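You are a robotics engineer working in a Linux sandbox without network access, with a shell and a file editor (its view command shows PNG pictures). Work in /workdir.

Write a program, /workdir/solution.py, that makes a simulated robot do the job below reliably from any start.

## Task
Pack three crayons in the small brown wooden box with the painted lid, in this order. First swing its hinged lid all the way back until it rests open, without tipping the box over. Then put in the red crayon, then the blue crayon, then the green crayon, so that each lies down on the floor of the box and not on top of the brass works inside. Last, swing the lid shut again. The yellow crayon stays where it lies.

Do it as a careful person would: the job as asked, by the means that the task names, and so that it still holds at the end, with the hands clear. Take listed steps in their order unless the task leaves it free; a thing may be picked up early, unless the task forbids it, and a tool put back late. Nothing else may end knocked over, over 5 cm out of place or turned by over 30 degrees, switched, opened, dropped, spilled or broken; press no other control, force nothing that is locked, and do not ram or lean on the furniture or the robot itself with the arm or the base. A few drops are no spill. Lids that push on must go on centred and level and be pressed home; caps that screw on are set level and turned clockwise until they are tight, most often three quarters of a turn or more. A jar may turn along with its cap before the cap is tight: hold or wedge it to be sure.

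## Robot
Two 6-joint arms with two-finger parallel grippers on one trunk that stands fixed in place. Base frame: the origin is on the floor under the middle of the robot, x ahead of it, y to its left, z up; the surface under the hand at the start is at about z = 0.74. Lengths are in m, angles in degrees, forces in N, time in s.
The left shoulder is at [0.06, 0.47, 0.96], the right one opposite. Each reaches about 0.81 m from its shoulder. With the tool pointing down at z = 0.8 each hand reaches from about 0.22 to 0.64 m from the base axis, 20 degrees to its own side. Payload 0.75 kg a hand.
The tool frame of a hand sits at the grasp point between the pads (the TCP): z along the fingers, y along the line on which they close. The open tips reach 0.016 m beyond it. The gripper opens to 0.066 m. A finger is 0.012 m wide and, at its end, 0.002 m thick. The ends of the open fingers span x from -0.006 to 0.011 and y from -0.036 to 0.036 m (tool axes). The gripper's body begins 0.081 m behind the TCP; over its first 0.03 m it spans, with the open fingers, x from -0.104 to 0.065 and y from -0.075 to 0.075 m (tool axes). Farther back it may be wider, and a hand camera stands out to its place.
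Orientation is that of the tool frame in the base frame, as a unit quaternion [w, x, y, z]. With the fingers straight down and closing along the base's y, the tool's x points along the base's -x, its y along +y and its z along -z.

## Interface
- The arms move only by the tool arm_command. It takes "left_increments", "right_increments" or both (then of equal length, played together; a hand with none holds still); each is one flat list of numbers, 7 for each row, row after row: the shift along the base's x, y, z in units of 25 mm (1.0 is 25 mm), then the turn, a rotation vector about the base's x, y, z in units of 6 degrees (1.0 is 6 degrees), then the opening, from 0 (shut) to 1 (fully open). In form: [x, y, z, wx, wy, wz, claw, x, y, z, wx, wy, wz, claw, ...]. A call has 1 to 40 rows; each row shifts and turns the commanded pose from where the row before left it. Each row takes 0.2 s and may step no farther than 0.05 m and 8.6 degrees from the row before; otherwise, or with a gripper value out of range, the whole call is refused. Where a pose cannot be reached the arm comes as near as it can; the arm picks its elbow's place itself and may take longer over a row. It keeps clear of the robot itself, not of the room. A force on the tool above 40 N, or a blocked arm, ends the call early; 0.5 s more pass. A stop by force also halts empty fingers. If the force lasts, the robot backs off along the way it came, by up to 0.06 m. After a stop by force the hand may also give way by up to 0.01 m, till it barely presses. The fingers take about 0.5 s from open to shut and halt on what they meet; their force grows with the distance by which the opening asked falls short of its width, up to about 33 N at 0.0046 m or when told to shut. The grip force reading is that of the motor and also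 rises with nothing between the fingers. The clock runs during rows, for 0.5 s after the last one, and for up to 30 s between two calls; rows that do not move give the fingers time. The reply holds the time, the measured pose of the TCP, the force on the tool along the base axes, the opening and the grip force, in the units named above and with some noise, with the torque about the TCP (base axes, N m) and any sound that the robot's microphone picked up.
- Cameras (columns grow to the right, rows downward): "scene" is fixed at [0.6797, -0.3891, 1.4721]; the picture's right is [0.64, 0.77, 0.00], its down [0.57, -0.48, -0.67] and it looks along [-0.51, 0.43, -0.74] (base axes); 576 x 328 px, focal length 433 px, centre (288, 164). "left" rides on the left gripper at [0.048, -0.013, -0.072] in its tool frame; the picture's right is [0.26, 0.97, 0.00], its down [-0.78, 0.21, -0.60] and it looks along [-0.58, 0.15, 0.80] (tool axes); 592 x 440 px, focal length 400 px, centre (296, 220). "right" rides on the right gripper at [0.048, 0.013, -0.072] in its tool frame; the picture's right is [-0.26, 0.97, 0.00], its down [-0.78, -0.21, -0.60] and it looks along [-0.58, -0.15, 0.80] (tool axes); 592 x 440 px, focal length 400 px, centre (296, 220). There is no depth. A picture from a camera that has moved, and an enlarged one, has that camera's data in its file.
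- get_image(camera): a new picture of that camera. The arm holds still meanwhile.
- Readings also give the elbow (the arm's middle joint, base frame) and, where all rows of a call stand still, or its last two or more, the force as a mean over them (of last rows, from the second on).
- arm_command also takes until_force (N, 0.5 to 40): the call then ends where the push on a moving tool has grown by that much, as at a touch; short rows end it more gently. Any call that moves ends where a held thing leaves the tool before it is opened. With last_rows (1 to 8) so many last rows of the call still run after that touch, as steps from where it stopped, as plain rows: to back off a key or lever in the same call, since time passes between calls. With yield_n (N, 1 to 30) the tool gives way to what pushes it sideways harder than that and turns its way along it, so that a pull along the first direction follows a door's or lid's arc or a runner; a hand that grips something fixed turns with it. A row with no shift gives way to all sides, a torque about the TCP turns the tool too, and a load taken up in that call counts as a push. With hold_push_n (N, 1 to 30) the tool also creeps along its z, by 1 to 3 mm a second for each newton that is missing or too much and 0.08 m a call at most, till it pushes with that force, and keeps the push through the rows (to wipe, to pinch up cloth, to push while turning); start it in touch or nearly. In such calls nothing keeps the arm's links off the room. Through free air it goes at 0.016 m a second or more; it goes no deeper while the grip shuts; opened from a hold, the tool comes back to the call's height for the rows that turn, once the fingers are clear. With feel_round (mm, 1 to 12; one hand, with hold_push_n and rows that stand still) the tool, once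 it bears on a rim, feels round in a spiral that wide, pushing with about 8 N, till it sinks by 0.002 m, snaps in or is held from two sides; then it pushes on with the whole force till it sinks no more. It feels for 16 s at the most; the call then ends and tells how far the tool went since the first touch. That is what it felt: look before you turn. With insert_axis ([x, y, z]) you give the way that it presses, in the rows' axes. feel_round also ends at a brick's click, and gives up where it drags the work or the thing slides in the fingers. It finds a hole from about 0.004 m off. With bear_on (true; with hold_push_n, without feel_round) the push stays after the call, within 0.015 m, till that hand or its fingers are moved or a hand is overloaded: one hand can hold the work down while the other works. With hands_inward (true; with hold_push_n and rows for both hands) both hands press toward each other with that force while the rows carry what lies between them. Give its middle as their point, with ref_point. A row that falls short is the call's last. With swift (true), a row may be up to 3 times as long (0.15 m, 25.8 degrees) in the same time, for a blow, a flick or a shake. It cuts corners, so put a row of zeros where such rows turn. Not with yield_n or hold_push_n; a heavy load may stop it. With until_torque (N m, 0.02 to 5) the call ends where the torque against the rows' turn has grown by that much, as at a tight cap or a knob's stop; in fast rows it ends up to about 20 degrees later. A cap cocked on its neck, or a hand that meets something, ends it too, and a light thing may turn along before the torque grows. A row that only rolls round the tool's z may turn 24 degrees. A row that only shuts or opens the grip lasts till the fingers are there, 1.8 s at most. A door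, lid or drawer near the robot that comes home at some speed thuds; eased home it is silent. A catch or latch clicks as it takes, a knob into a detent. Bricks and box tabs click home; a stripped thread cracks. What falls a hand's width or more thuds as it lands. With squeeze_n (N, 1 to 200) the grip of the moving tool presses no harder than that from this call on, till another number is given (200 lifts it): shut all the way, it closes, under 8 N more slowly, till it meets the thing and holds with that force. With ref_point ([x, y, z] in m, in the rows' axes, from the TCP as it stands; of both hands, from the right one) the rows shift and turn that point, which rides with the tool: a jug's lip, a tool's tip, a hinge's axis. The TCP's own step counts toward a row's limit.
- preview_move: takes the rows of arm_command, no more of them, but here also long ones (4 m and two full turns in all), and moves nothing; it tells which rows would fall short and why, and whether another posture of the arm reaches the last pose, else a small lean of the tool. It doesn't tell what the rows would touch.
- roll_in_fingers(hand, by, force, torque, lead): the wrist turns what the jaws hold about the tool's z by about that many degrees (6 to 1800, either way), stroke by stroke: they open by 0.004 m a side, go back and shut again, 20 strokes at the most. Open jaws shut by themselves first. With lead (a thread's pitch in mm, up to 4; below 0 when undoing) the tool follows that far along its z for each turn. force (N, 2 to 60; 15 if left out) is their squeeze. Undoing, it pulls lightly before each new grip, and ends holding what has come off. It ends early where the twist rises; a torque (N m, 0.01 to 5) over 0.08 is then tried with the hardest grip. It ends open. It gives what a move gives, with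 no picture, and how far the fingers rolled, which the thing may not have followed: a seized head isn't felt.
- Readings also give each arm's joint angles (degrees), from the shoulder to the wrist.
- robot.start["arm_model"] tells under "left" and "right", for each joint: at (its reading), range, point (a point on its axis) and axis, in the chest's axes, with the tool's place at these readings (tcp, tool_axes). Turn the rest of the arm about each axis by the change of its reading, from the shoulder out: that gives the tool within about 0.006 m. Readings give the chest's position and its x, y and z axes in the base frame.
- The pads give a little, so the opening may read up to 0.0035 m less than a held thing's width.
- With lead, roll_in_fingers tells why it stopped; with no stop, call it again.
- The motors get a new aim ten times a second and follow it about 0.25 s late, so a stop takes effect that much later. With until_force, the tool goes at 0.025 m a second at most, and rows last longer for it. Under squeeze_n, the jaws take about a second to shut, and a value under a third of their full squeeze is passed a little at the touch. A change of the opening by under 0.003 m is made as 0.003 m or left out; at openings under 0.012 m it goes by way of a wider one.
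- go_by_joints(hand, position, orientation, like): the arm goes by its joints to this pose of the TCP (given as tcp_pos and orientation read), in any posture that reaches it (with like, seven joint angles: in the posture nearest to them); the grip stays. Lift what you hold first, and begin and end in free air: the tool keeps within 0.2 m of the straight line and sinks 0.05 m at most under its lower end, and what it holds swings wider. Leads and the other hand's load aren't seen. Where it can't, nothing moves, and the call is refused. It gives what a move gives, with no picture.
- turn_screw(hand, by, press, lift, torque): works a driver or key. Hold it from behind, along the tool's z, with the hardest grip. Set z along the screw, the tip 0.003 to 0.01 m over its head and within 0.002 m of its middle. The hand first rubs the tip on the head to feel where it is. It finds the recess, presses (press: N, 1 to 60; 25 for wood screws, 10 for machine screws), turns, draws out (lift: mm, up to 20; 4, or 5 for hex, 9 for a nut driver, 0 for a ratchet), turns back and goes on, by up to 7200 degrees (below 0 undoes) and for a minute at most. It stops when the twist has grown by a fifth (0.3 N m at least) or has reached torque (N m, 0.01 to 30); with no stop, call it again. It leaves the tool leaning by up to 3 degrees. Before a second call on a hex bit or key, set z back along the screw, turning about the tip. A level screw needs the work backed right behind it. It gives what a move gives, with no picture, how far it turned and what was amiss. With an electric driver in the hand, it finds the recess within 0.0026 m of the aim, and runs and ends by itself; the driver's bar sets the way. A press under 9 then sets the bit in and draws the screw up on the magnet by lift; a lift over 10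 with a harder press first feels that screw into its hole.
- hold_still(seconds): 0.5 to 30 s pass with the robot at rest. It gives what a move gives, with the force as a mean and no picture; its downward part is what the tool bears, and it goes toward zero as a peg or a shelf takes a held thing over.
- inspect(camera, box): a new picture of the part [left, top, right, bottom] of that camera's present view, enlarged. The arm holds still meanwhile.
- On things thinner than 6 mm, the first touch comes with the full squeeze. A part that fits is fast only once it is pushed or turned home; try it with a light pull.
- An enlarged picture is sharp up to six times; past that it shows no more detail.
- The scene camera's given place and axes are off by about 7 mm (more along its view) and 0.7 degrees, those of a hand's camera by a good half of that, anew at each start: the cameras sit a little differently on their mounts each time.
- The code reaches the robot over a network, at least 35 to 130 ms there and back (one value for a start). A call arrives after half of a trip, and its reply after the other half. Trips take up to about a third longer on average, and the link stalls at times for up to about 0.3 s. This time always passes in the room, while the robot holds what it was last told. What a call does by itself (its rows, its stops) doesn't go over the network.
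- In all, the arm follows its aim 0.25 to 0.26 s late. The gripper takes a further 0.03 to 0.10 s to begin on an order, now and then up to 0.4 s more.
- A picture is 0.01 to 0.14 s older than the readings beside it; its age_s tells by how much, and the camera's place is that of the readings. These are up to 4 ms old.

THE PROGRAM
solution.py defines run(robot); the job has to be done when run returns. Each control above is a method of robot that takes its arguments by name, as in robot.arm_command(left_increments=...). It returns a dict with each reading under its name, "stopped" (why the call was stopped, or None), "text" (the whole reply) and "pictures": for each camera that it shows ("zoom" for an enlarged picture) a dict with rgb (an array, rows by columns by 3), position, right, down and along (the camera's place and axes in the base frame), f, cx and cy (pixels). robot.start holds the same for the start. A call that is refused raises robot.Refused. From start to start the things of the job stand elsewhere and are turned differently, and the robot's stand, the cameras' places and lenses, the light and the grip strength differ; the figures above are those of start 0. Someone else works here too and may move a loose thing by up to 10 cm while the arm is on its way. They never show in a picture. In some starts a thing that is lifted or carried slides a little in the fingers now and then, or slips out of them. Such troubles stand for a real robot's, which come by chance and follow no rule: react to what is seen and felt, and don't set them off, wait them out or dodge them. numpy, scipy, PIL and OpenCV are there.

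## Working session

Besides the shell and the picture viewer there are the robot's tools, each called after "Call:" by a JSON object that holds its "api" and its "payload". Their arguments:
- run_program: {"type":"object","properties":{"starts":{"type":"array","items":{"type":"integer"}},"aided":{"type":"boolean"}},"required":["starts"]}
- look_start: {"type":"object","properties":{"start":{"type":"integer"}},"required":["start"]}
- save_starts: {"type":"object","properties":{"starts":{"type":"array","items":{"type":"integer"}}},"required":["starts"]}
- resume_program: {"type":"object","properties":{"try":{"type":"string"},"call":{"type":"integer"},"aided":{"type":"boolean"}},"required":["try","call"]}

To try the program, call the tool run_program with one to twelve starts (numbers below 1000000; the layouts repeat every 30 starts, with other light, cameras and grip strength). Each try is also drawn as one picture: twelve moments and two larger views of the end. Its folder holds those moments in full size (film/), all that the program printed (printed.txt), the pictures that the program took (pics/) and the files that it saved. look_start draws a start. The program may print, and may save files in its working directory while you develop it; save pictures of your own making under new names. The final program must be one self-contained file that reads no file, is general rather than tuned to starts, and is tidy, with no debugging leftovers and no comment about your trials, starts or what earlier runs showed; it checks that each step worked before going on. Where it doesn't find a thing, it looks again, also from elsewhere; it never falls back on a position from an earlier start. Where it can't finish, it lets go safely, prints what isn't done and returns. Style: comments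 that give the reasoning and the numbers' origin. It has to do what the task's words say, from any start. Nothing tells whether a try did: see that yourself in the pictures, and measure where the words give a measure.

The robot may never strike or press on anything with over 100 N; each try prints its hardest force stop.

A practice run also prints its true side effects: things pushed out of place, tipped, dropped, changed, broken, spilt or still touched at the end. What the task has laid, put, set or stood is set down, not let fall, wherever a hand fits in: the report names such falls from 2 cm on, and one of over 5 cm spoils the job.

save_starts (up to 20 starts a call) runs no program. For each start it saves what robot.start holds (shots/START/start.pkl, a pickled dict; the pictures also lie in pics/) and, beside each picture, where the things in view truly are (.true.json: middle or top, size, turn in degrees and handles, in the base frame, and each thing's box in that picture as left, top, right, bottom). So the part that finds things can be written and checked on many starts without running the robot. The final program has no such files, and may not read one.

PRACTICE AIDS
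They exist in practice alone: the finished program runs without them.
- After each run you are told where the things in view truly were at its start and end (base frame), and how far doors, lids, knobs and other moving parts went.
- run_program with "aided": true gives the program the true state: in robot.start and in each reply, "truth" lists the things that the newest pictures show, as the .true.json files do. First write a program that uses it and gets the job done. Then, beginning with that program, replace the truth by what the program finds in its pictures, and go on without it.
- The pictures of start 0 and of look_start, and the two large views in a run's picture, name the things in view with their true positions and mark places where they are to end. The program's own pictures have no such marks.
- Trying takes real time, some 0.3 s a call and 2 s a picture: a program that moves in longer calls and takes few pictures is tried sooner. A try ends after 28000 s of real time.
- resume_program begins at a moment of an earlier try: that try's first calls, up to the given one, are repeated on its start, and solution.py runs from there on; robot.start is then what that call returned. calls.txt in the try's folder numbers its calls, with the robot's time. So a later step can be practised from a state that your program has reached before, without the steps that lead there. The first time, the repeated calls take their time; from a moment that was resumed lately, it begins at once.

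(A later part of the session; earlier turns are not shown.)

View /workdir/tmp/a.png

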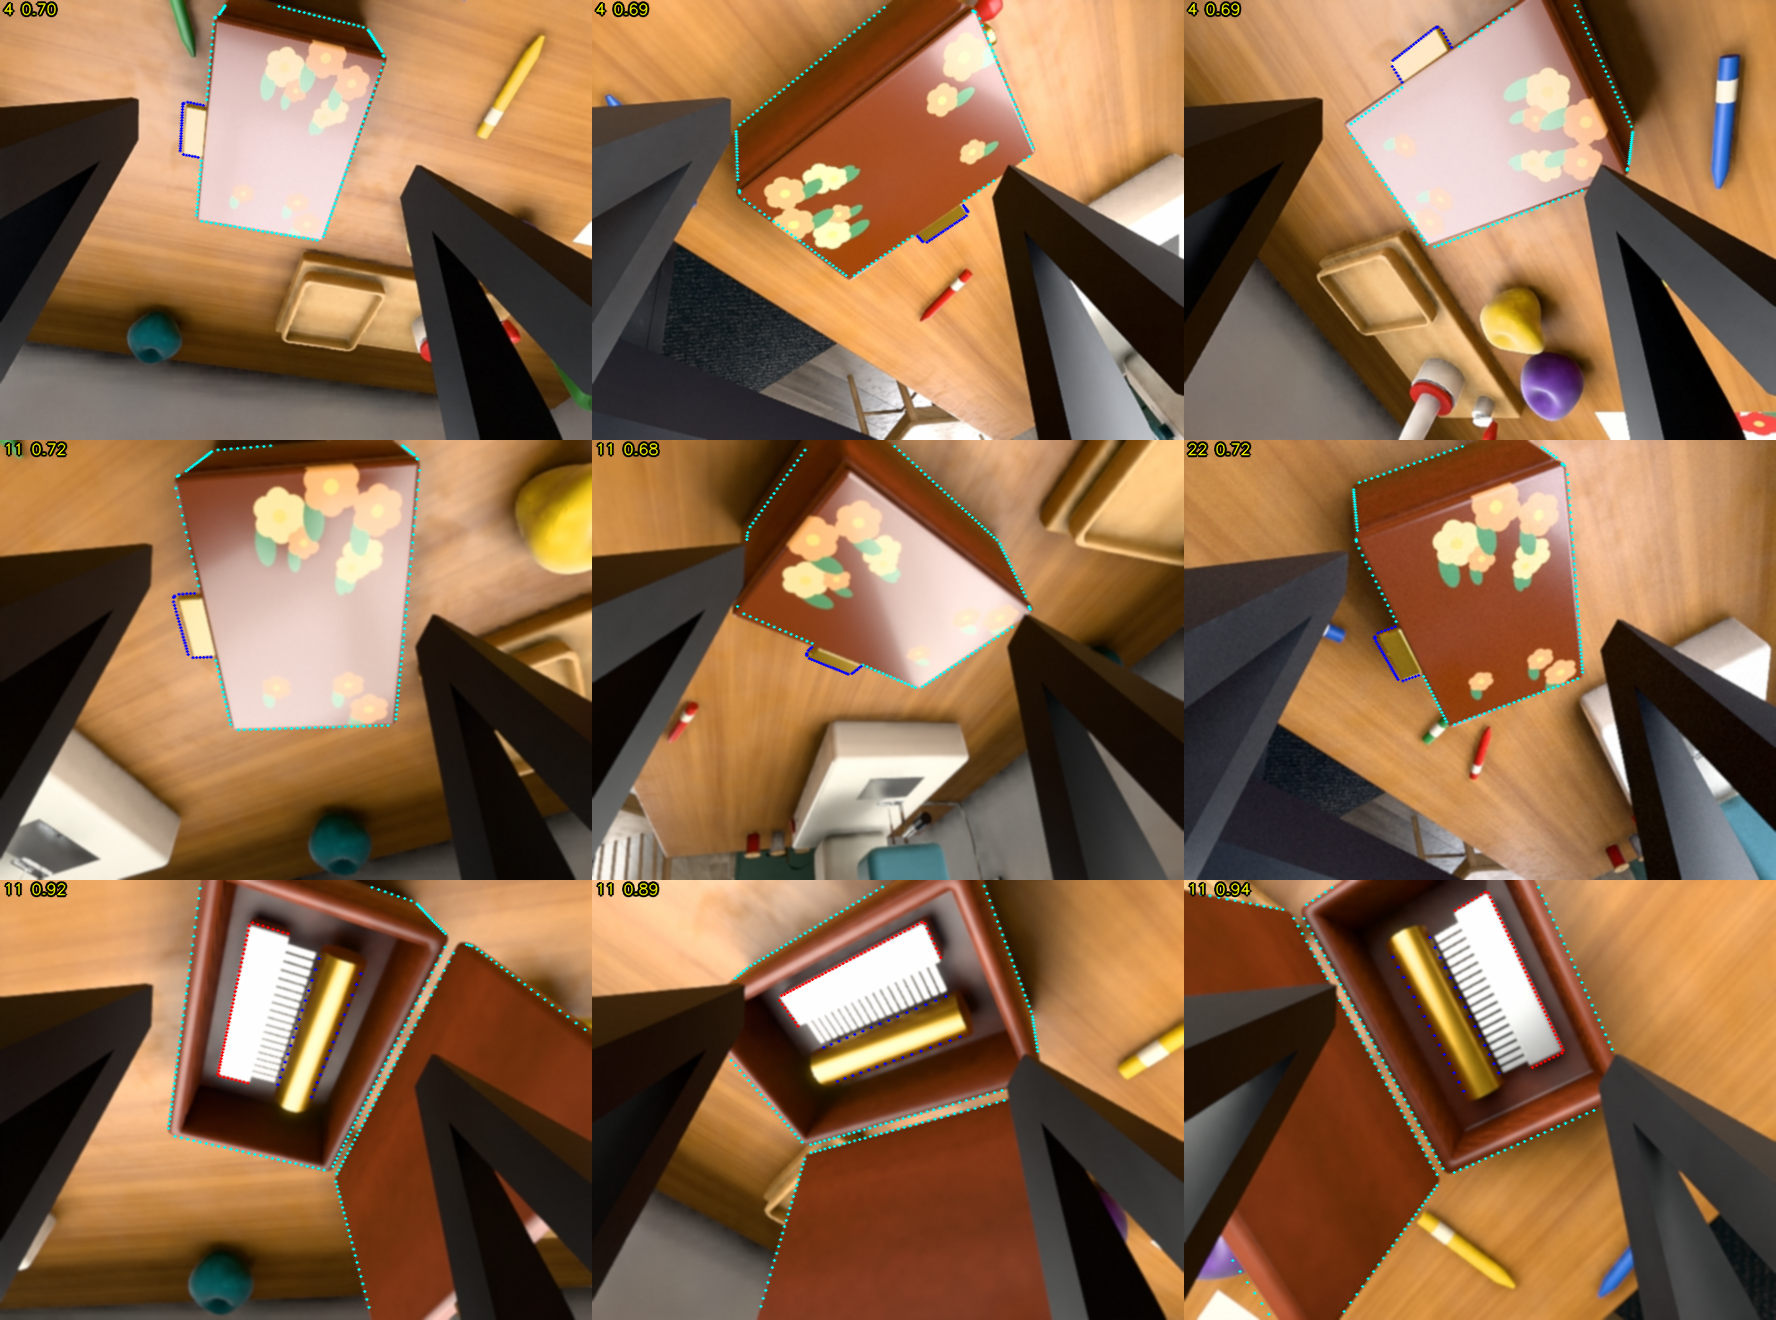

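```bash
cd /workdir && ls && ls dev src runs tmp
```

```text
dev
pics
runs
shots
solution.py
src
start0
tmp
dev:
__pycache__
ba0.py
build.sh
fing0.py
lib0.py
mont.py
ov0.py
sol.py
t_reg0.py
tile.py
ut.py

runs:
002_start1
004_start15
004_start8
005_start11
005_start22
005_start4
006_start11
006_start28
007_start11
008_start11
009_start11

src:
p1_geom.py
p2_edges.py

tmp:
a.png
m0.png
m1.png
m2.png
mounts.pkl
reg0.pkl
```

```bash
cd /workdir && cat src/p1_geom.py src/p2_edges.py dev/build.sh dev/ut.py
```

```text
import itertools

import cv2
import numpy as np
from scipy import ndimage
from scipy.spatial.transform import Rotation

DEG = np.pi / 180
MM = 1e-3
EX, EY, EZ = np.eye(3)
HANDS = ("left", "right")


# ---------------------------------------------------------------------------
# Poses (4 x 4 matrices; all of these also take stacks of them)
# ---------------------------------------------------------------------------

def unit(v):
    v = np.asarray(v, float)
    return v / (np.linalg.norm(v, axis=-1, keepdims=True) + 1e-12)


def length(v):
    return np.linalg.norm(v, axis=-1)


def shift(v):
    v = np.asarray(v, float)
    pose = np.tile(np.eye(4), v.shape[:-1] + (1, 1))
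    pose[..., :3, 3] = v
    return pose


def turn(axis, angle=1.0):
    """Rotation about an axis through the origin, or by a rotation vector."""
    v = np.asarray(axis, float) * np.asarray(angle, float)[..., None]
    pose = shift(np.zeros_like(v))
    pose[..., :3, :3] = Rotation.from_rotvec(v.reshape(-1, 3)).as_matrix().reshape(v.shape + (3,))
    return pose


def rotation_vector(pose):
    flat = Rotation.from_matrix(pose[..., :3, :3].reshape(-1, 3, 3)).as_rotvec()
    return flat.reshape(pose.shape[:-2] + (3,))


def inverse(pose):
    return np.linalg.inv(pose)


def origin(pose):
    return pose[..., :3, 3]


def carry(pose, points):
    """A point (3) or points (n x 3) of a pose's frame, in the frame around it."""
    points = np.asarray(points, float)
    if points.ndim == 1:
        return pose[..., :3, :3] @ points + origin(pose)
    return points @ np.swapaxes(pose[..., :3, :3], -1, -2) + origin(pose)[..., None, :]


def small_motion(six):
    return shift(six[:3]) @ turn(six[3:6])


# ---------------------------------------------------------------------------
# The arm
# ---------------------------------------------------------------------------

# Link lengths and joint ranges as in robot.start["arm_model"].
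SHOULDER = {"left": np.array([0.06, 0.47, 0.96]), "right": np.array([0.06, -0.47, 0.96])}
UPPER_ARM, FOREARM, WRIST_TO_TCP = 0.30586, 0.3, 0.19972
ELBOW_KINK = 11.226 * DEG
FULL_OPENING = 0.066
DOWN = turn(EY, np.pi)


def forward(hand, q):
    """Tool pose for waist, shoulder, elbow, forearm roll, wrist pitch and wrist roll."""
    q = np.moveaxis(np.asarray(q, float), -1, 0)
    upper = UPPER_ARM * np.array([np.sin(ELBOW_KINK), 0, np.cos(ELBOW_KINK)])
    return (shift(SHOULDER[hand]) @ turn(EZ, q[0]) @ turn(EY, q[1]) @ shift(upper)
            @ turn(EY, q[2]) @ shift(FOREARM * EZ) @ turn(EZ, q[3]) @ turn(EY, q[4])
            @ turn(EZ, q[5]) @ shift(WRIST_TO_TCP * EZ))


def joints(hand, tool):
    """The elbow-up solution; out of reach it comes with a straight elbow."""
    wrist = carry(tool, -WRIST_TO_TCP * EZ) - SHOULDER[hand]
    waist = np.arctan2(wrist[..., 1], wrist[..., 0])
    cosine = (length(wrist) ** 2 - UPPER_ARM ** 2 - FOREARM ** 2) / (2 * UPPER_ARM * FOREARM)
    bend = np.arccos(np.clip(cosine, -1, 1))
    upper = (np.arctan2(length(wrist[..., :2]), wrist[..., 2])
             - np.arctan2(FOREARM * np.sin(bend), UPPER_ARM + FOREARM * np.cos(bend)))
    m = turn(EY, -upper - bend) @ turn(EZ, -waist) @ tool
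    return np.stack([waist, upper - ELBOW_KINK, bend + ELBOW_KINK,
                     np.arctan2(m[..., 1, 2], m[..., 0, 2]),
                     np.arccos(np.clip(m[..., 2, 2], -1, 1)),
                     np.arctan2(m[..., 2, 1], -m[..., 2, 0])], axis=-1)


def nominal_mount(hand):
    """The hand camera in the tool frame, as the pictures' data give it."""
    side = 1 if hand == "left" else -1
    along = unit([-0.5768, 0.1530 * side, 0.8024])
    right = unit(np.cross(along, EZ))
    mount = shift([0.0484, -0.0128 * side, -0.0725])
    mount[:3, :3] = np.stack([right, np.cross(along, right), along], axis=1)
    return mount


# ---------------------------------------------------------------------------
# Shapes (sizes measured in calibrated pictures)
# ---------------------------------------------------------------------------

def block(x, y, z):
    """Low and high corner of a cuboid, from three ranges in mm."""
    return np.array([x, y, z], float).T * MM


def corners(cuboid):
    return np.array(list(itertools.product(*cuboid.T)))


def distance_to(cuboid, points):
    """Signed distance of points from a cuboid."""
    d = np.maximum(cuboid[0] - points, points - cuboid[1])
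    return length(np.maximum(d, 0)) + np.minimum(d.max(-1), 0)


# Box frame: origin on the table under the box's middle, x along the hinge
# towards the crank, y towards the hinge, z up. Lid and tab are given shut.
TABLE_Z = 0.74
BODY = block((-80, 80), (-55, 55), (0, 70))
HOLLOW = block((-72, 72), (-47, 47), (20, 70))
LID = block((-80, 80), (-56, 54), (71, 81))
TAB = block((-20, 20), (-72, -56), (73, 79))
COMB = block((-50, 50), (-34, -12), (31, 34))
BARREL_AXIS, BARREL_RADIUS, BARREL_HALF = np.array([0, 18, 38]) * MM, 12 * MM, 50 * MM
HINGE = np.array([0, 56, 71]) * MM
LID_OPEN = 100 * DEG
ROUNDING = {"body": 3 * MM, "lid": 3 * MM, "tab": 1.5 * MM}


def lid_pose(angle):
    return shift(HINGE) @ turn(-EX, angle) @ shift(-HINGE)


# ---------------------------------------------------------------------------
# Pictures, and fitting the outlines of known shapes to them
# ---------------------------------------------------------------------------

class View:
    """A picture with its lens. `pose` is the best guess of the camera's true pose."""

    def __init__(self, picture, camera, q=None, opening=None):
        self.camera, self.q, self.opening = camera, q, opening
        self.rgb = cv2.GaussianBlur(np.asarray(picture["rgb"], np.float32), (0, 0), 0.8)
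        self.size = np.array(self.rgb.shape[1::-1])
        self.f = picture["f"]
        self.centre = np.array([picture["cx"], picture["cy"]]) - 0.5
        self.stated = shift(picture["position"])
        axes = np.stack([picture[k] for k in ("right", "down", "along")], axis=1)
        self.stated[:3, :3] = Rotation.from_matrix(axes).as_matrix()
        self.pose = self.stated
        self.hidden = np.zeros(self.rgb.shape[:2], np.uint8)

    def pixels(self, local):
        return local[..., :2] / np.maximum(local[..., 2:], 0.005) * self.f + self.centre

    def project(self, points):
        return self.pixels(carry(inverse(self.pose), points))

    def rays(self, uv):
        xy = (np.asarray(uv, float) - self.centre) / self.f
        return unit(np.concatenate([xy, np.ones_like(xy[..., :1])], -1) @ self.pose[:3, :3].T)

    def at_height(self, uv, z):
        rays, eye = self.rays(uv), origin(self.pose)
        return eye + rays * (z - eye[2]) / np.minimum(rays[..., 2:], -1e-3)

    def hide(self, local, margin):
        """Mark the convex hull of these points (camera frame) as covered by the robot."""
        hull = cv2.convexHull(np.clip(self.pixels(local), -5000, 5000).astype(np.int32))
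        cv2.fillConvexPoly(self.hidden, hull, 1)
        cv2.polylines(self.hidden, [hull], True, 1, 2 * margin)

    def shows(self, uv, border=3):
        inside = ((uv >= border) & (uv <= self.size - 1 - border)).all(-1)
        col, row = np.moveaxis(np.clip(uv, 0, self.size - 1).astype(int), -1, 0)
        return inside & (self.hidden[row, col] == 0)


def sample(image, uv):
    flat = np.clip(uv, -1e4, 1e4).reshape(-1, uv.shape[-2], 2).astype(np.float32)
    values = cv2.remap(image, flat, None, cv2.INTER_LINEAR, borderMode=cv2.BORDER_REPLICATE)
    return values.reshape(uv.shape[:-1] + image.shape[2:])


FINGER_EDGE, WOOD_EDGE, BRASS_EDGE, STEEL_EDGE = range(4)


def edge_strength(view, uv, normals, kinds, offsets):
    """How well each place along each outward normal looks like that kind of edge."""
    spots = uv[:, None] + normals[:, None] * offsets[:, None]
    inner = sample(view.rgb, spots - 1.25 * normals[:, None])
    outer = sample(view.rgb, spots + 1.25 * normals[:, None])
    # Scaled so that a step counts about the same in shade as in full light.
    step = (outer - inner) / np.sqrt((inner + outer).mean(-1, keepdims=True) + 20)
    red, green, blue = np.moveaxis(step, -1, 0)
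    strength = np.choose(kinds[:, None], [
        np.maximum(red, green),                    # fingers are darker than all else
        np.maximum(green, 1.3 * (green - blue)),   # the lacquer is dark, or in glare less yellow
        np.maximum(blue - green, np.maximum(-green, red - green)),
        -0.5 * blue])
    return np.maximum(strength, 0), view.shows(spots)


def fit_outline(view, outline, mean, cov, tolerance=0.3 * MM):
    """Bayesian fit of a shape's parameters to the edges in a picture.

    outline(x) samples the visible edges and returns place (the samples' places in
    the camera frame as a function of the parameters), their outward normals in the
    picture, their kinds and their weights. The result is the new mean and covariance,
    the share of samples that met an edge, and the number of those.
    """
    rng = np.random.default_rng(0)
    values, vectors = np.linalg.eigh(cov)
    root = vectors * np.sqrt(np.maximum(values, 0))
    identity = np.eye(len(mean))

    def linearise(z):
        place, normals, kinds, weights = outline(mean + root @ z)
        local = place(mean + root @ z)
        uv = view.pixels(local)
        slope = np.stack([((view.pixels(place(mean + root @ (z + 1e-3 * e))) - uv) * normals).sum(1)
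                          for e in identity], axis=1) / 1e-3
        noise = 0.3 ** 2 + (tolerance * view.f / local[:, 2]) ** 2
        return uv, normals, kinds, slope, weights / noise

    def search(z, spread):
        """Particle search, from blurred edges to sharp ones; gives a few distinct optima."""
        uv, normals, kinds, slope, _ = linearise(z)
        if len(uv) < 12:
            return []
        sigma = spread * np.median(length(slope))
        reach = int(np.clip(4 * sigma, 6, 110))
        strength, _ = edge_strength(view, uv, normals, kinds, np.arange(-reach, reach + 1.0))
        strength = strength / (strength + 0.7)
        basis = np.linalg.svd(slope, full_matrices=False)[2][:7]
        crowd = spread * 1.2 * rng.normal(size=(3000, len(basis))) @ basis
        blur = max(sigma / 3, 1.0)
        while True:
            bell = np.exp(-0.5 * (np.arange(-int(3 * blur), int(3 * blur) + 1) / blur) ** 2)
            wide = np.exp(ndimage.grey_dilation(np.log(strength + 0.02), structure=np.log(bell)[None]))
            index = np.clip(np.rint(crowd @ slope.T).astype(int) + reach, 0, 2 * reach)
            score = wide[np.arange(len(uv)), index].mean(1) - 0.002 * ((z + crowd) ** 2).sum(1)
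            crowd = crowd[np.argsort(-score)[:60]]
            if blur <= 1.0:
                break
            blur = max(blur * 0.6, 1.0)
            seen = slope @ basis.T
            scatter = np.linalg.inv(seen.T @ seen / len(uv) / (0.6 * blur) ** 2
                                    + np.eye(len(basis)) / (0.5 * spread) ** 2)
            steps = rng.normal(size=(1440, len(basis))) @ np.linalg.cholesky(scatter).T @ basis
            crowd = np.vstack([crowd, np.repeat(crowd, 24, axis=0) + steps])
        return [z + crowd[0]]

    def polish(z):
        """Robust Gauss-Newton steps onto the nearest strong edges."""
        for width in (2.5, 1.5, 1.0, 1.0):
            uv, normals, kinds, slope, weights = linearise(z)
            if len(uv) < 12:
                return mean, cov, 0.0, 0
            offsets = np.arange(-3 * width, 3 * width + 0.1, 0.2)
            strength, shown = edge_strength(view, uv, normals, kinds, offsets)
            peak = (strength == ndimage.maximum_filter1d(strength, 9, axis=1)) & shown
            peak[:, [0, -1]] = False
            merit = strength * peak * np.exp(-0.5 * (offsets / (1.5 * width)) ** 2)
            miss, found = offsets[merit.argmax(1)], merit.max(1) > 0.35
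            step = np.zeros_like(z)
            for _ in range(4):
                w = weights * found / (1 + ((miss - slope @ step) / width) ** 2) ** 2
                information = identity + slope.T @ (slope * w[:, None])
                step = np.linalg.solve(information, slope.T @ (w * miss) - z)
            z = z + step
        met = found & (np.abs(miss - slope @ step) < 1.5)
        return mean + root @ z, root @ np.linalg.inv(information) @ root.T, met.mean(), met.sum()

    starts = search(np.zeros(len(mean)), 1.0)
    # A large first step slides the samples along their edges, so search once more from there.
    starts += [z for first in list(starts) for z in search(first, 0.5)]
    return max((polish(z) for z in starts), key=lambda fit: fit[2], default=(mean, cov, 0.0, 0))


def outward_normals(view, local, along, outward):
    """Picture normals of edges that run `along` and face `outward` (camera frame)."""
    uv = view.pixels(local)
    tangent = unit(view.pixels(local + 1e-4 * along) - uv)
    normals = np.stack([tangent[:, 1], -tangent[:, 0]], axis=1)
    facing = ((view.pixels(local + 1e-4 * outward) - uv) * normals).sum(1)
    return normals * np.where(facing < 0, -1, 1)[:, None]


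def rod_side(a, b, radius, eye, towards, spacing):
    """Samples on that silhouette line of a rod which lies on the side `towards`."""
    count = max(3, int(length(b - a) / spacing))
    side = unit(np.cross(b - a, a - eye))
    side *= 1 if side @ towards > 0 else -1
    points = a + np.outer((np.arange(count) + 0.5) / count, b - a) + radius * side
    return np.hstack([points, np.tile([*unit(b - a), *side], (count, 1))])


def cuboid_silhouette(cuboid, radius, eye, spacing):
    """Silhouette lines of a cuboid with rounded edges: rows of point, direction, outward."""
    core = cuboid + np.array([[radius], [-radius]])
    lines = []
    for axis, i, j in itertools.product(range(3), (0, 1), (0, 1)):
        u, v = (axis + 1) % 3, (axis + 2) % 3
        ends = core.copy()
        ends[:, u], ends[:, v] = core[i, u], core[j, v]
        out_u, out_v = 2 * i - 1, 2 * j - 1
        if ((eye[u] - cuboid[i, u]) * out_u > 0) != ((eye[v] - cuboid[j, v]) * out_v > 0):
            towards = np.eye(3)[u] * out_u + np.eye(3)[v] * out_v
            lines.append(rod_side(*ends, radius, eye, towards, spacing))
    return lines


def blocked_by(cuboid, eye, points, beyond=1.0):
    """Whether the sight lines to these points (or so much farther) pass through a cuboid."""
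    t = (cuboid[:, None] - eye) / (points - eye + 1e-12)
    enter, leave = t.min(0).max(1), t.max(0).min(1)
    return (enter < leave) & (enter < beyond) & (leave > 0)


def seen_inside_box(eye, lid_angle, points):
    """Whether points in the box can be seen past its rim and lid (all in the box frame)."""
    at_rim = points + (eye - points) * (HOLLOW[1, 2] - points[:, 2:]) / (eye[2] - points[:, 2:])
    to_lid = inverse(lid_pose(lid_angle))
    return ((np.abs(at_rim[:, :2]) < HOLLOW[1, :2]).all(1)
            & ~blocked_by(LID, carry(to_lid, eye), carry(to_lid, points))
            & ~blocked_by(TAB, carry(to_lid, eye), carry(to_lid, points)))


def box_outline(view, box_in_camera, lid_angle):
    """The box's outline for fit_outline; both arguments are functions of the parameters."""

    def outline(x):
        pose, lid = box_in_camera(x), lid_pose(lid_angle(x))
        eye = origin(inverse(pose))
        lid_eye = carry(inverse(lid), eye)
        barrel = BARREL_AXIS + np.outer([-1, 1], (BARREL_HALF - 3 * MM) * EX)
        across = np.cross(EX, BARREL_AXIS - eye)
        parts = [
            (WOOD_EDGE, False, cuboid_silhouette(BODY, ROUNDING["body"], eye, 4 * MM)),
            (WOOD_EDGE, True, cuboid_silhouette(LID, ROUNDING["lid"], lid_eye, 4 * MM)),
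            (BRASS_EDGE, True, cuboid_silhouette(TAB, ROUNDING["tab"], lid_eye, 2 * MM)),
            (BRASS_EDGE, False, [rod_side(*barrel, BARREL_RADIUS, eye, s * across, 6 * MM)
                                 for s in (-1, 1)]),
            # The comb's rear edge is broken up by its teeth.
            (STEEL_EDGE, False, [line for line in cuboid_silhouette(COMB, 0, eye, 2.5 * MM)
                                 if line[:, 1].min() < COMB[1, 1] - MM and abs(line[0, 5]) < 0.5])]
        # Errors along one line are alike, so a line counts as three samples at most.
        rows = np.vstack([np.hstack([line, np.tile([kind, on_lid, min(0.25, 3 / len(line))],
                                                   (len(line), 1))])
                          for kind, on_lid, lines in parts for line in lines])
        kinds, on_lid = rows[:, 9].astype(int), rows[:, 10:11] > 0
        points, along, outward = (np.where(on_lid, moved, own) for own, moved in (
            (rows[:, :3], carry(lid, rows[:, :3])),
            (rows[:, 3:6], rows[:, 3:6] @ lid[:3, :3].T), (rows[:, 6:9], rows[:, 6:9] @ lid[:3, :3].T)))

        # Wood in front of wood shows no edge, so such samples need a clear view beyond as well.
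        beside = points + 1.5 * MM * outward
        beside_lid = carry(inverse(lid), beside)
        depth = np.where(kinds == WOOD_EDGE, 9.0, 0.995)
        clear = ~(blocked_by(BODY, eye, beside, depth) | blocked_by(LID, lid_eye, beside_lid, depth)
                  | blocked_by(TAB, lid_eye, beside_lid, depth))
        works = (kinds != WOOD_EDGE) & ~on_lid[:, 0]
        keep = np.where(works, seen_inside_box(eye, lid_angle(x), beside), clear)
        local = carry(pose, points)
        keep &= view.shows(view.pixels(local), 5) & (local[:, 2] > 0.03)
        own, moves = rows[keep, :3], on_lid[keep]

        def place(y):
            return carry(box_in_camera(y), np.where(moves, carry(lid_pose(lid_angle(y)), own), own))

        normals = outward_normals(view, local[keep], along[keep] @ pose[:3, :3].T,
                                  outward[keep] @ pose[:3, :3].T)
        return place, normals, kinds[keep], rows[keep, 11]

    return outline
#!/bin/bash
cd /workdir; cat src/p*.py > dev/sol.py
import sys; sys.path.insert(0,'/workdir/dev')
import sol
from sol import *
import pickle,json,time
from PIL import Image
np.set_printoptions(suppress=True,linewidth=220,precision=4)
def readpose(o,h):
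    w,x,y,z=o[h+'_orientation']; T=shift(o[h+'_tcp_pos']); T[:3,:3]=Rotation.from_quat([x,y,z,w]).as_matrix(); return T
def things(s): return json.load(open(f'/workdir/shots/{s}/pics/000_scene.true.json'))['things']
def truebox(T):
    b=[t for t in T if t['name']=='music box'][0]
    return shift([*b['centre'][:2],0.74])@turn(EZ,b['yaw']*DEG)
def draw(view,outline,x,im=None,col=None):
    if im is None: im=np.clip(view.rgb,0,255).astype(np.uint8).copy()
    place,n,k,w=outline(x); uv=view.pixels(place(x))
    for p,kk in zip(uv,k): cv2.circle(im,tuple((p*16).astype(int)),14,col or [(255,0,255),(0,255,255),(0,0,255),(255,0,0),(0,255,0),(0,255,0),(0,255,0)][kk],-1,cv2.LINE_AA,4)
    return im
def label(im,t): cv2.putText(im,t,(3,14),0,0.5,(0,0,0),3,cv2.LINE_AA); cv2.putText(im,t,(3,14),0,0.5,(255,255,0),1,cv2.LINE_AA); return im
def tile(ims,cols,sc=1,out='/workdir/tmp/a.png'):
    ims=[cv2.resize(i,None,fx=sc,fy=sc,interpolation=cv2.INTER_AREA if sc<1 else cv2.INTER_CUBIC) for i in ims]
    h=max(i.shape[0] for i in ims); w=max(i.shape[1] for i in ims); W=np.zeros((h*((len(ims)+cols-1)//cols),w*cols,3),np.uint8)
    for k,i in enumerate(ims): W[k//cols*h:k//cols*h+i.shape[0],k%cols*w:k%cols*w+i.shape[1]]=i if i.ndim==3 else i[...,None]
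    Image.fromarray(W).save(out)
```

```bash
cd /workdir && cat dev/lib0.py dev/fing0.py dev/t_reg0.py
```

```text
import numpy as np, pickle
from scipy.spatial.transform import Rotation as Rot
def quat(q): return Rot.from_quat([q[1],q[2],q[3],q[0]]).as_matrix()
def rv(v): return Rot.from_rotvec(v).as_matrix()
def logR(R): return Rot.from_matrix(R).as_rotvec()
def unit(v): v=np.asarray(v,float); return v/np.linalg.norm(v)
def Rz(a): return rv([0,0,a])
def Ry(a): return rv([0,a,0])
def Rx(a): return rv([a,0,0])
DOWN=np.diag([-1.,1,-1]); D=np.pi/180
def proj(p,X):
    d=np.asarray(X)-p['position']; z=d@p['along']
    return np.stack([p['cx']+p['f']*(d@p['right'])/z, p['cy']+p['f']*(d@p['down'])/z],-1), z
class Bot:
    def __init__(s,robot):
        s.r=robot; s.o=robot.start; s.log=[]
        s.cmd={h:s.pose(h) for h in('left','right')}; s.g={h:s.o[h+'_grip_width']/0.066 for h in s.cmd}
        s.g={h:min(1,max(0,v)) for h,v in s.g.items()}
        s.sc=robot.start['pictures'].get('scene')
    def pose(s,h): return np.array(s.o[h+'_tcp_pos']),quat(s.o[h+'_orientation'])
    def path(s,h,poses,g=None,step=0.03,astep=7,still=0,**kw):
        p,R=s.cmd[h]; rows=[]
        if g is not None: s.g[h]=g
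        for P,Q in poses:
            w=logR(Q@R.T); n=max(1,int(np.ceil(max(np.linalg.norm(P-p)/step,np.linalg.norm(w)/D/astep))))
            rows+=[list((P-p)/n/0.025)+list(w/n/D/6)+[s.g[h]]]*n; p,R=np.array(P),Q
        rows+=[[0]*6+[s.g[h]]]*still
        s.cmd[h]=(p,R)
        for i in range(0,len(rows),40):
            s.o=s.r.arm_command(**{h+'_increments':[float(x) for r in rows[i:i+40] for x in r]},**kw)
            s.log.append(dict(k='move',h=h,cmd=(p,R),o={k:v for k,v in s.o.items() if k!='pictures'}))
            if s.o['stopped']:
                print('STOP',s.o['stopped']); s.cmd[h]=s.pose(h); break
        P,Q=s.pose(h)
        extra=[l for l in s.o['text'].split('\n') if not l.startswith(('left_','right_','chest','time','left joints','right joints'))]
        print(f"t={s.o['time']} {h} at {P} err {np.round((P-p)*1000,1)} {np.round(logR(Q@R.T)/D,1)} F {s.o[h+'_contact_force']} w {s.o[h+'_grip_width']} gf {s.o[h+'_gripper_force']} q {s.o[h+'_joint angles']}",extra)
    def go(s,h,P,Q,**kw): s.path(h,[(np.array(P,float),Q)],**kw)
    def fine(s,h,P,Q,n=3,tol=0.001):
        for i in range(n):
            p,R=s.pose(h)
            if np.linalg.norm(P-p)<tol: break
            s.go(h,s.cmd[h][0]+P-p,Q@R.T@s.cmd[h][1],still=1)
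    def pic(s,c):
        o=s.r.get_image(camera=c); p=o['pictures'][c]
        s.log.append(dict(k='pic',c=c,p=p,truth=o.get('truth'),o={k:v for k,v in s.o.items() if k!='pictures'})); return p
    def zoom(s,X,r):
        (u,v),z=proj(s.sc,X); h=r*s.sc['f']/z
        o=s.r.inspect(camera='scene',box=[max(0,int(u-h)),max(0,int(v-h)),min(576,int(u+h)),min(328,int(v+h))]); p=o['pictures']['zoom']
        s.log.append(dict(k='pic',c='zoom',p=p,truth=o.get('truth'),o={k:v for k,v in s.o.items() if k!='pictures'}))
        if o.get('truth'): print('   ',[(t['name'][10:],t['centre'],t.get('now',t.get('yaw')),t.get('tilt')) for t in o['truth'] if t['name'] in('music box','music box lid')])
        return p
    def save(s): pickle.dump(s.log,open('log.pkl','wb'))
def truebox(T):
    b=[t for t in T if t['name']=='music box'][0]; l=[t for t in T if t['name']=='music box lid'][0]
    return np.array([*b['centre'][:2],0.74]),Rz(b['yaw']*D)
import sys; sys.path.insert(0,'dev')
from lib0 import *
import cv2
from PIL import Image
from scipy.optimize import least_squares
from scipy.ndimage import map_coordinates
def mount(h):
    s=1 if h=='left' else -1
    r=unit([0.2562*s,0.9666,0]); a=np.array([-0.5768,0.1529*s,0.8025]); a=unit(a-r*(a@r)); d=np.cross(a,r)
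    return np.array([0.0482,-0.0128*s,-0.0722]),np.stack([r,d,a],1)
def pr(h,e,X):
    p,R=mount(h); Y=(X-p-e[:3])@(rv(e[3:])@R); return Y[...,:2]/Y[...,2:]*400.4+[295.5,219.5]
def segs(m,w):
    xa,xb,z0,t,dx,dy,ex,ey,dw=m; S=[]
    for s in(-1,1):
        a=np.array([xa,s*(w/2+dw),z0]); b=np.array([xb,s*(w/2+dw),z0]); o=a+[0,s*t,0]
        L=[(o+0.035*np.array([dx,s*dy,-1]),o+0.002*np.array([dx,s*dy,-1])),(a*.85+b*.15,b*.85+a*.15),(b+0.002*np.array([-ex,s*ey,-1]),b+0.04*np.array([-ex,s*ey,-1]))]
        S+=[l if s<0 else l[::-1] for l in L]
    return np.array(S)
data=[]
for s in range(30):
    d=pickle.load(open(f'shots/{s}/start.pkl','rb'))
    for h in('left','right'): data.append([(s,h),h,d['pictures'][h]['rgb'],0.066])
data.append([(15,'left'),'left',np.array(Image.open('runs/004_start15/pics/005_left.png').convert('RGB')),0.033])
data.append([(8,'left'),'left',np.array(Image.open('runs/004_start8/pics/005_left.png').convert('RGB')),0.033])
data.append([(11,'left'),'left',np.array(Image.open('runs/009_start11/pics/043_left.png').convert('RGB')),0.0476])
m=np.array([0.0085,-0.0035,0.016,0.002,0.35,0.4,0.4,0.03,0.0]); m0=m.copy()
keys=sorted(set(d[0] for d in data)); E={k:np.zeros(6) for k in keys}
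T=np.linspace(0,1,14)[None,:,None]
def samples(h,e,w):
    uv=pr(h,e,segs(m,w)); t=uv[:,1]-uv[:,0]; t/=np.linalg.norm(t,axis=1,keepdims=True); n=np.stack([t[:,1],-t[:,0]],1)
    return uv[:,:1]*(1-T)+uv[:,1:]*T,n
def lineres(h,e,m,w,P,W):
    uv=pr(h,e,segs(m,w)); t=uv[:,1]-uv[:,0]; t/=np.linalg.norm(t,axis=1,keepdims=True); n=np.stack([t[:,1],-t[:,0]],1)
    return (((P-uv[:,:1])*n[:,None]).sum(-1)*W).ravel()
def measure(d,rng):
    k,h,rgb,w=d[:4]; g=cv2.GaussianBlur(rgb[...,0].astype(np.float32),(0,0),1.0)
    P,n=samples(h,E[k],w); o=np.arange(-rng,rng+.1,.25)
    Q=P[:,:,None]+n[:,None,None]*o[:,None]; v=map_coordinates(g,[Q[...,1],Q[...,0]],order=1,mode='nearest')
    gr=(v[...,8:]-v[...,:-8])/((v[...,:-8]+30) if rng>6 else 100); j=gr.argmax(-1)
    W=(gr.max(-1)>0.25)&(P[...,0]>3)&(P[...,0]<588)
    return P+n[:,None]*o[j+4][...,None],W*1.0
pri=np.array([.003]*3+[.005]*3)
for rng in (35,20,10,4,3):
    M=[measure(d,rng) for d in data]
    def res(x):
        r=[(x[:9]-m0)/[.003,.003,.003,.002,.2,.2,.2,.1,.002]]+[x[9+6*i:15+6*i]/pri for i in range(len(keys))]
        for d,(P,W) in zip(data,M):
            i=keys.index(d[0]); r.append(lineres(d[1],x[9+6*i:15+6*i],x[:9],d[3],P,W)/(0.5 if rng<6 else 3))
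        return np.concatenate(r)
    x0=np.r_[m,np.concatenate([E[k] for k in keys])]; n=len(res(x0)); S=np.zeros((n,len(x0)),bool); S[:,:9]=1; S[:len(x0)]|=np.eye(len(x0),dtype=bool)
    for j,d in enumerate(data): i=keys.index(d[0]); S[len(x0)+84*j:len(x0)+84*j+84,9+6*i:15+6*i]=1
    for it in range(6):
        from scipy.optimize._numdiff import approx_derivative
        r=res(x0); J=approx_derivative(res,x0,sparsity=S).toarray(); w=1/(1+r**2); w[:len(x0)]=1
        x0=x0-np.linalg.solve(J.T@(J*w[:,None]),J.T@(w*r))
    m=x0[:9]; E={k:x0[9+6*i:15+6*i] for i,k in enumerate(keys)}
    print(rng,np.round(m,4),np.median(np.abs(r)))
A=np.array([E[k] for k in keys])*[1000,1000,1000,57.3,57.3,57.3]
print(A[::2].mean(0).round(2),A[1::2].mean(0).round(2),A.std(0).round(2),abs(A).max(0).round(2))
pickle.dump(E,open('tmp/mounts.pkl','wb'))
ims=[]
for d in data[:3]+data[-3:]:
    im=d[2].copy()
    for a,b in pr(d[1],E[d[0]],segs(m,d[3])): cv2.line(im,tuple((a*16).astype(int)),tuple((b*16).astype(int)),(0,255,255),1,cv2.LINE_AA,4)
    ims.append(im[40:340])
Image.fromarray(np.vstack([np.hstack(ims[:3]),np.hstack(ims[3:])])).save('tmp/a.png')
from ut import *
E=pickle.load(open('/workdir/tmp/mounts.pkl','rb'))
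ims=[];out=[]
for run,s,lid in (('005_start4',4,0),('005_start11',11,0),('005_start22',22,0),('007_start11',11,99.8)):
    Tb=truebox(things(s)) if lid==0 else shift([0.487,0.118,0.74])@turn(EZ,-25*DEG)
    e=E[s,'left']; M=nominal_mount('left'); M[:3,:3]=turn(e[3:])[:3,:3]@M[:3,:3]; M[:3,3]=np.array([0.0482,-0.0128,-0.0722])+e[:3]
    for l in pickle.load(open(f'/workdir/runs/{run}/log.pkl','rb')):
        if l['k']=='move': cmd=l['cmd']
        if l['k']!='pic' or l['c']!='left': continue
        T=readpose(l['o'],'left'); v=View(l['p'],'left')
        for sd in(-1,1):
            P=np.array([[x,sd*(0.033+y),z] for x,y,z in [(0.008,0,.016),(-.002,0,.016),(.008,.002,.016),(.008+.012,0.026,-.044),(-.002-.022,0.004,-.044),(-.024,.028,-.044),(.03,0.003,-.06),(.03,0.03,-.06),(-.028,0.003,-.08)]])
            v.hide(carry(inverse(M),P),4)
        f=lambda x: inverse(shift(x[:3]+origin(T))@turn(x[3:6])@shift(-origin(T))@T@M)@Tb
        ol=box_outline(v,f,lambda x:lid*DEG)
        t=time.time(); x,C,q,n=fit_outline(v,ol,np.zeros(6),np.diag([.006]*3+[.04]*3)**2)
        qq=joints('left',T); T2=shift(x[:3]+origin(T))@turn(x[3:6])@shift(-origin(T))@T
        Tc=shift(cmd[0]); Tc[:3,:3]=cmd[1]
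        print(s,f'{q:.2f} {n} {time.time()-t:.1f}s',(x*[1e3,1e3,1e3,57.3,57.3,57.3]).round(1),'q',(qq/DEG).round(),'dq',((joints('left',T2)-qq)/DEG).round(1),'lag',((joints('left',Tc)-qq)/DEG).round(1))
        ims.append(label(draw(v,ol,x),f'{s} {q:.2f}')); out.append((s,lid,v,T,T2,M,Tb,Tc,C))
pickle.dump(out,open('/workdir/tmp/reg0.pkl','wb'))
tile([ims[i] for i in (0,5,9,16,20,33,42,44,47)],3)
```

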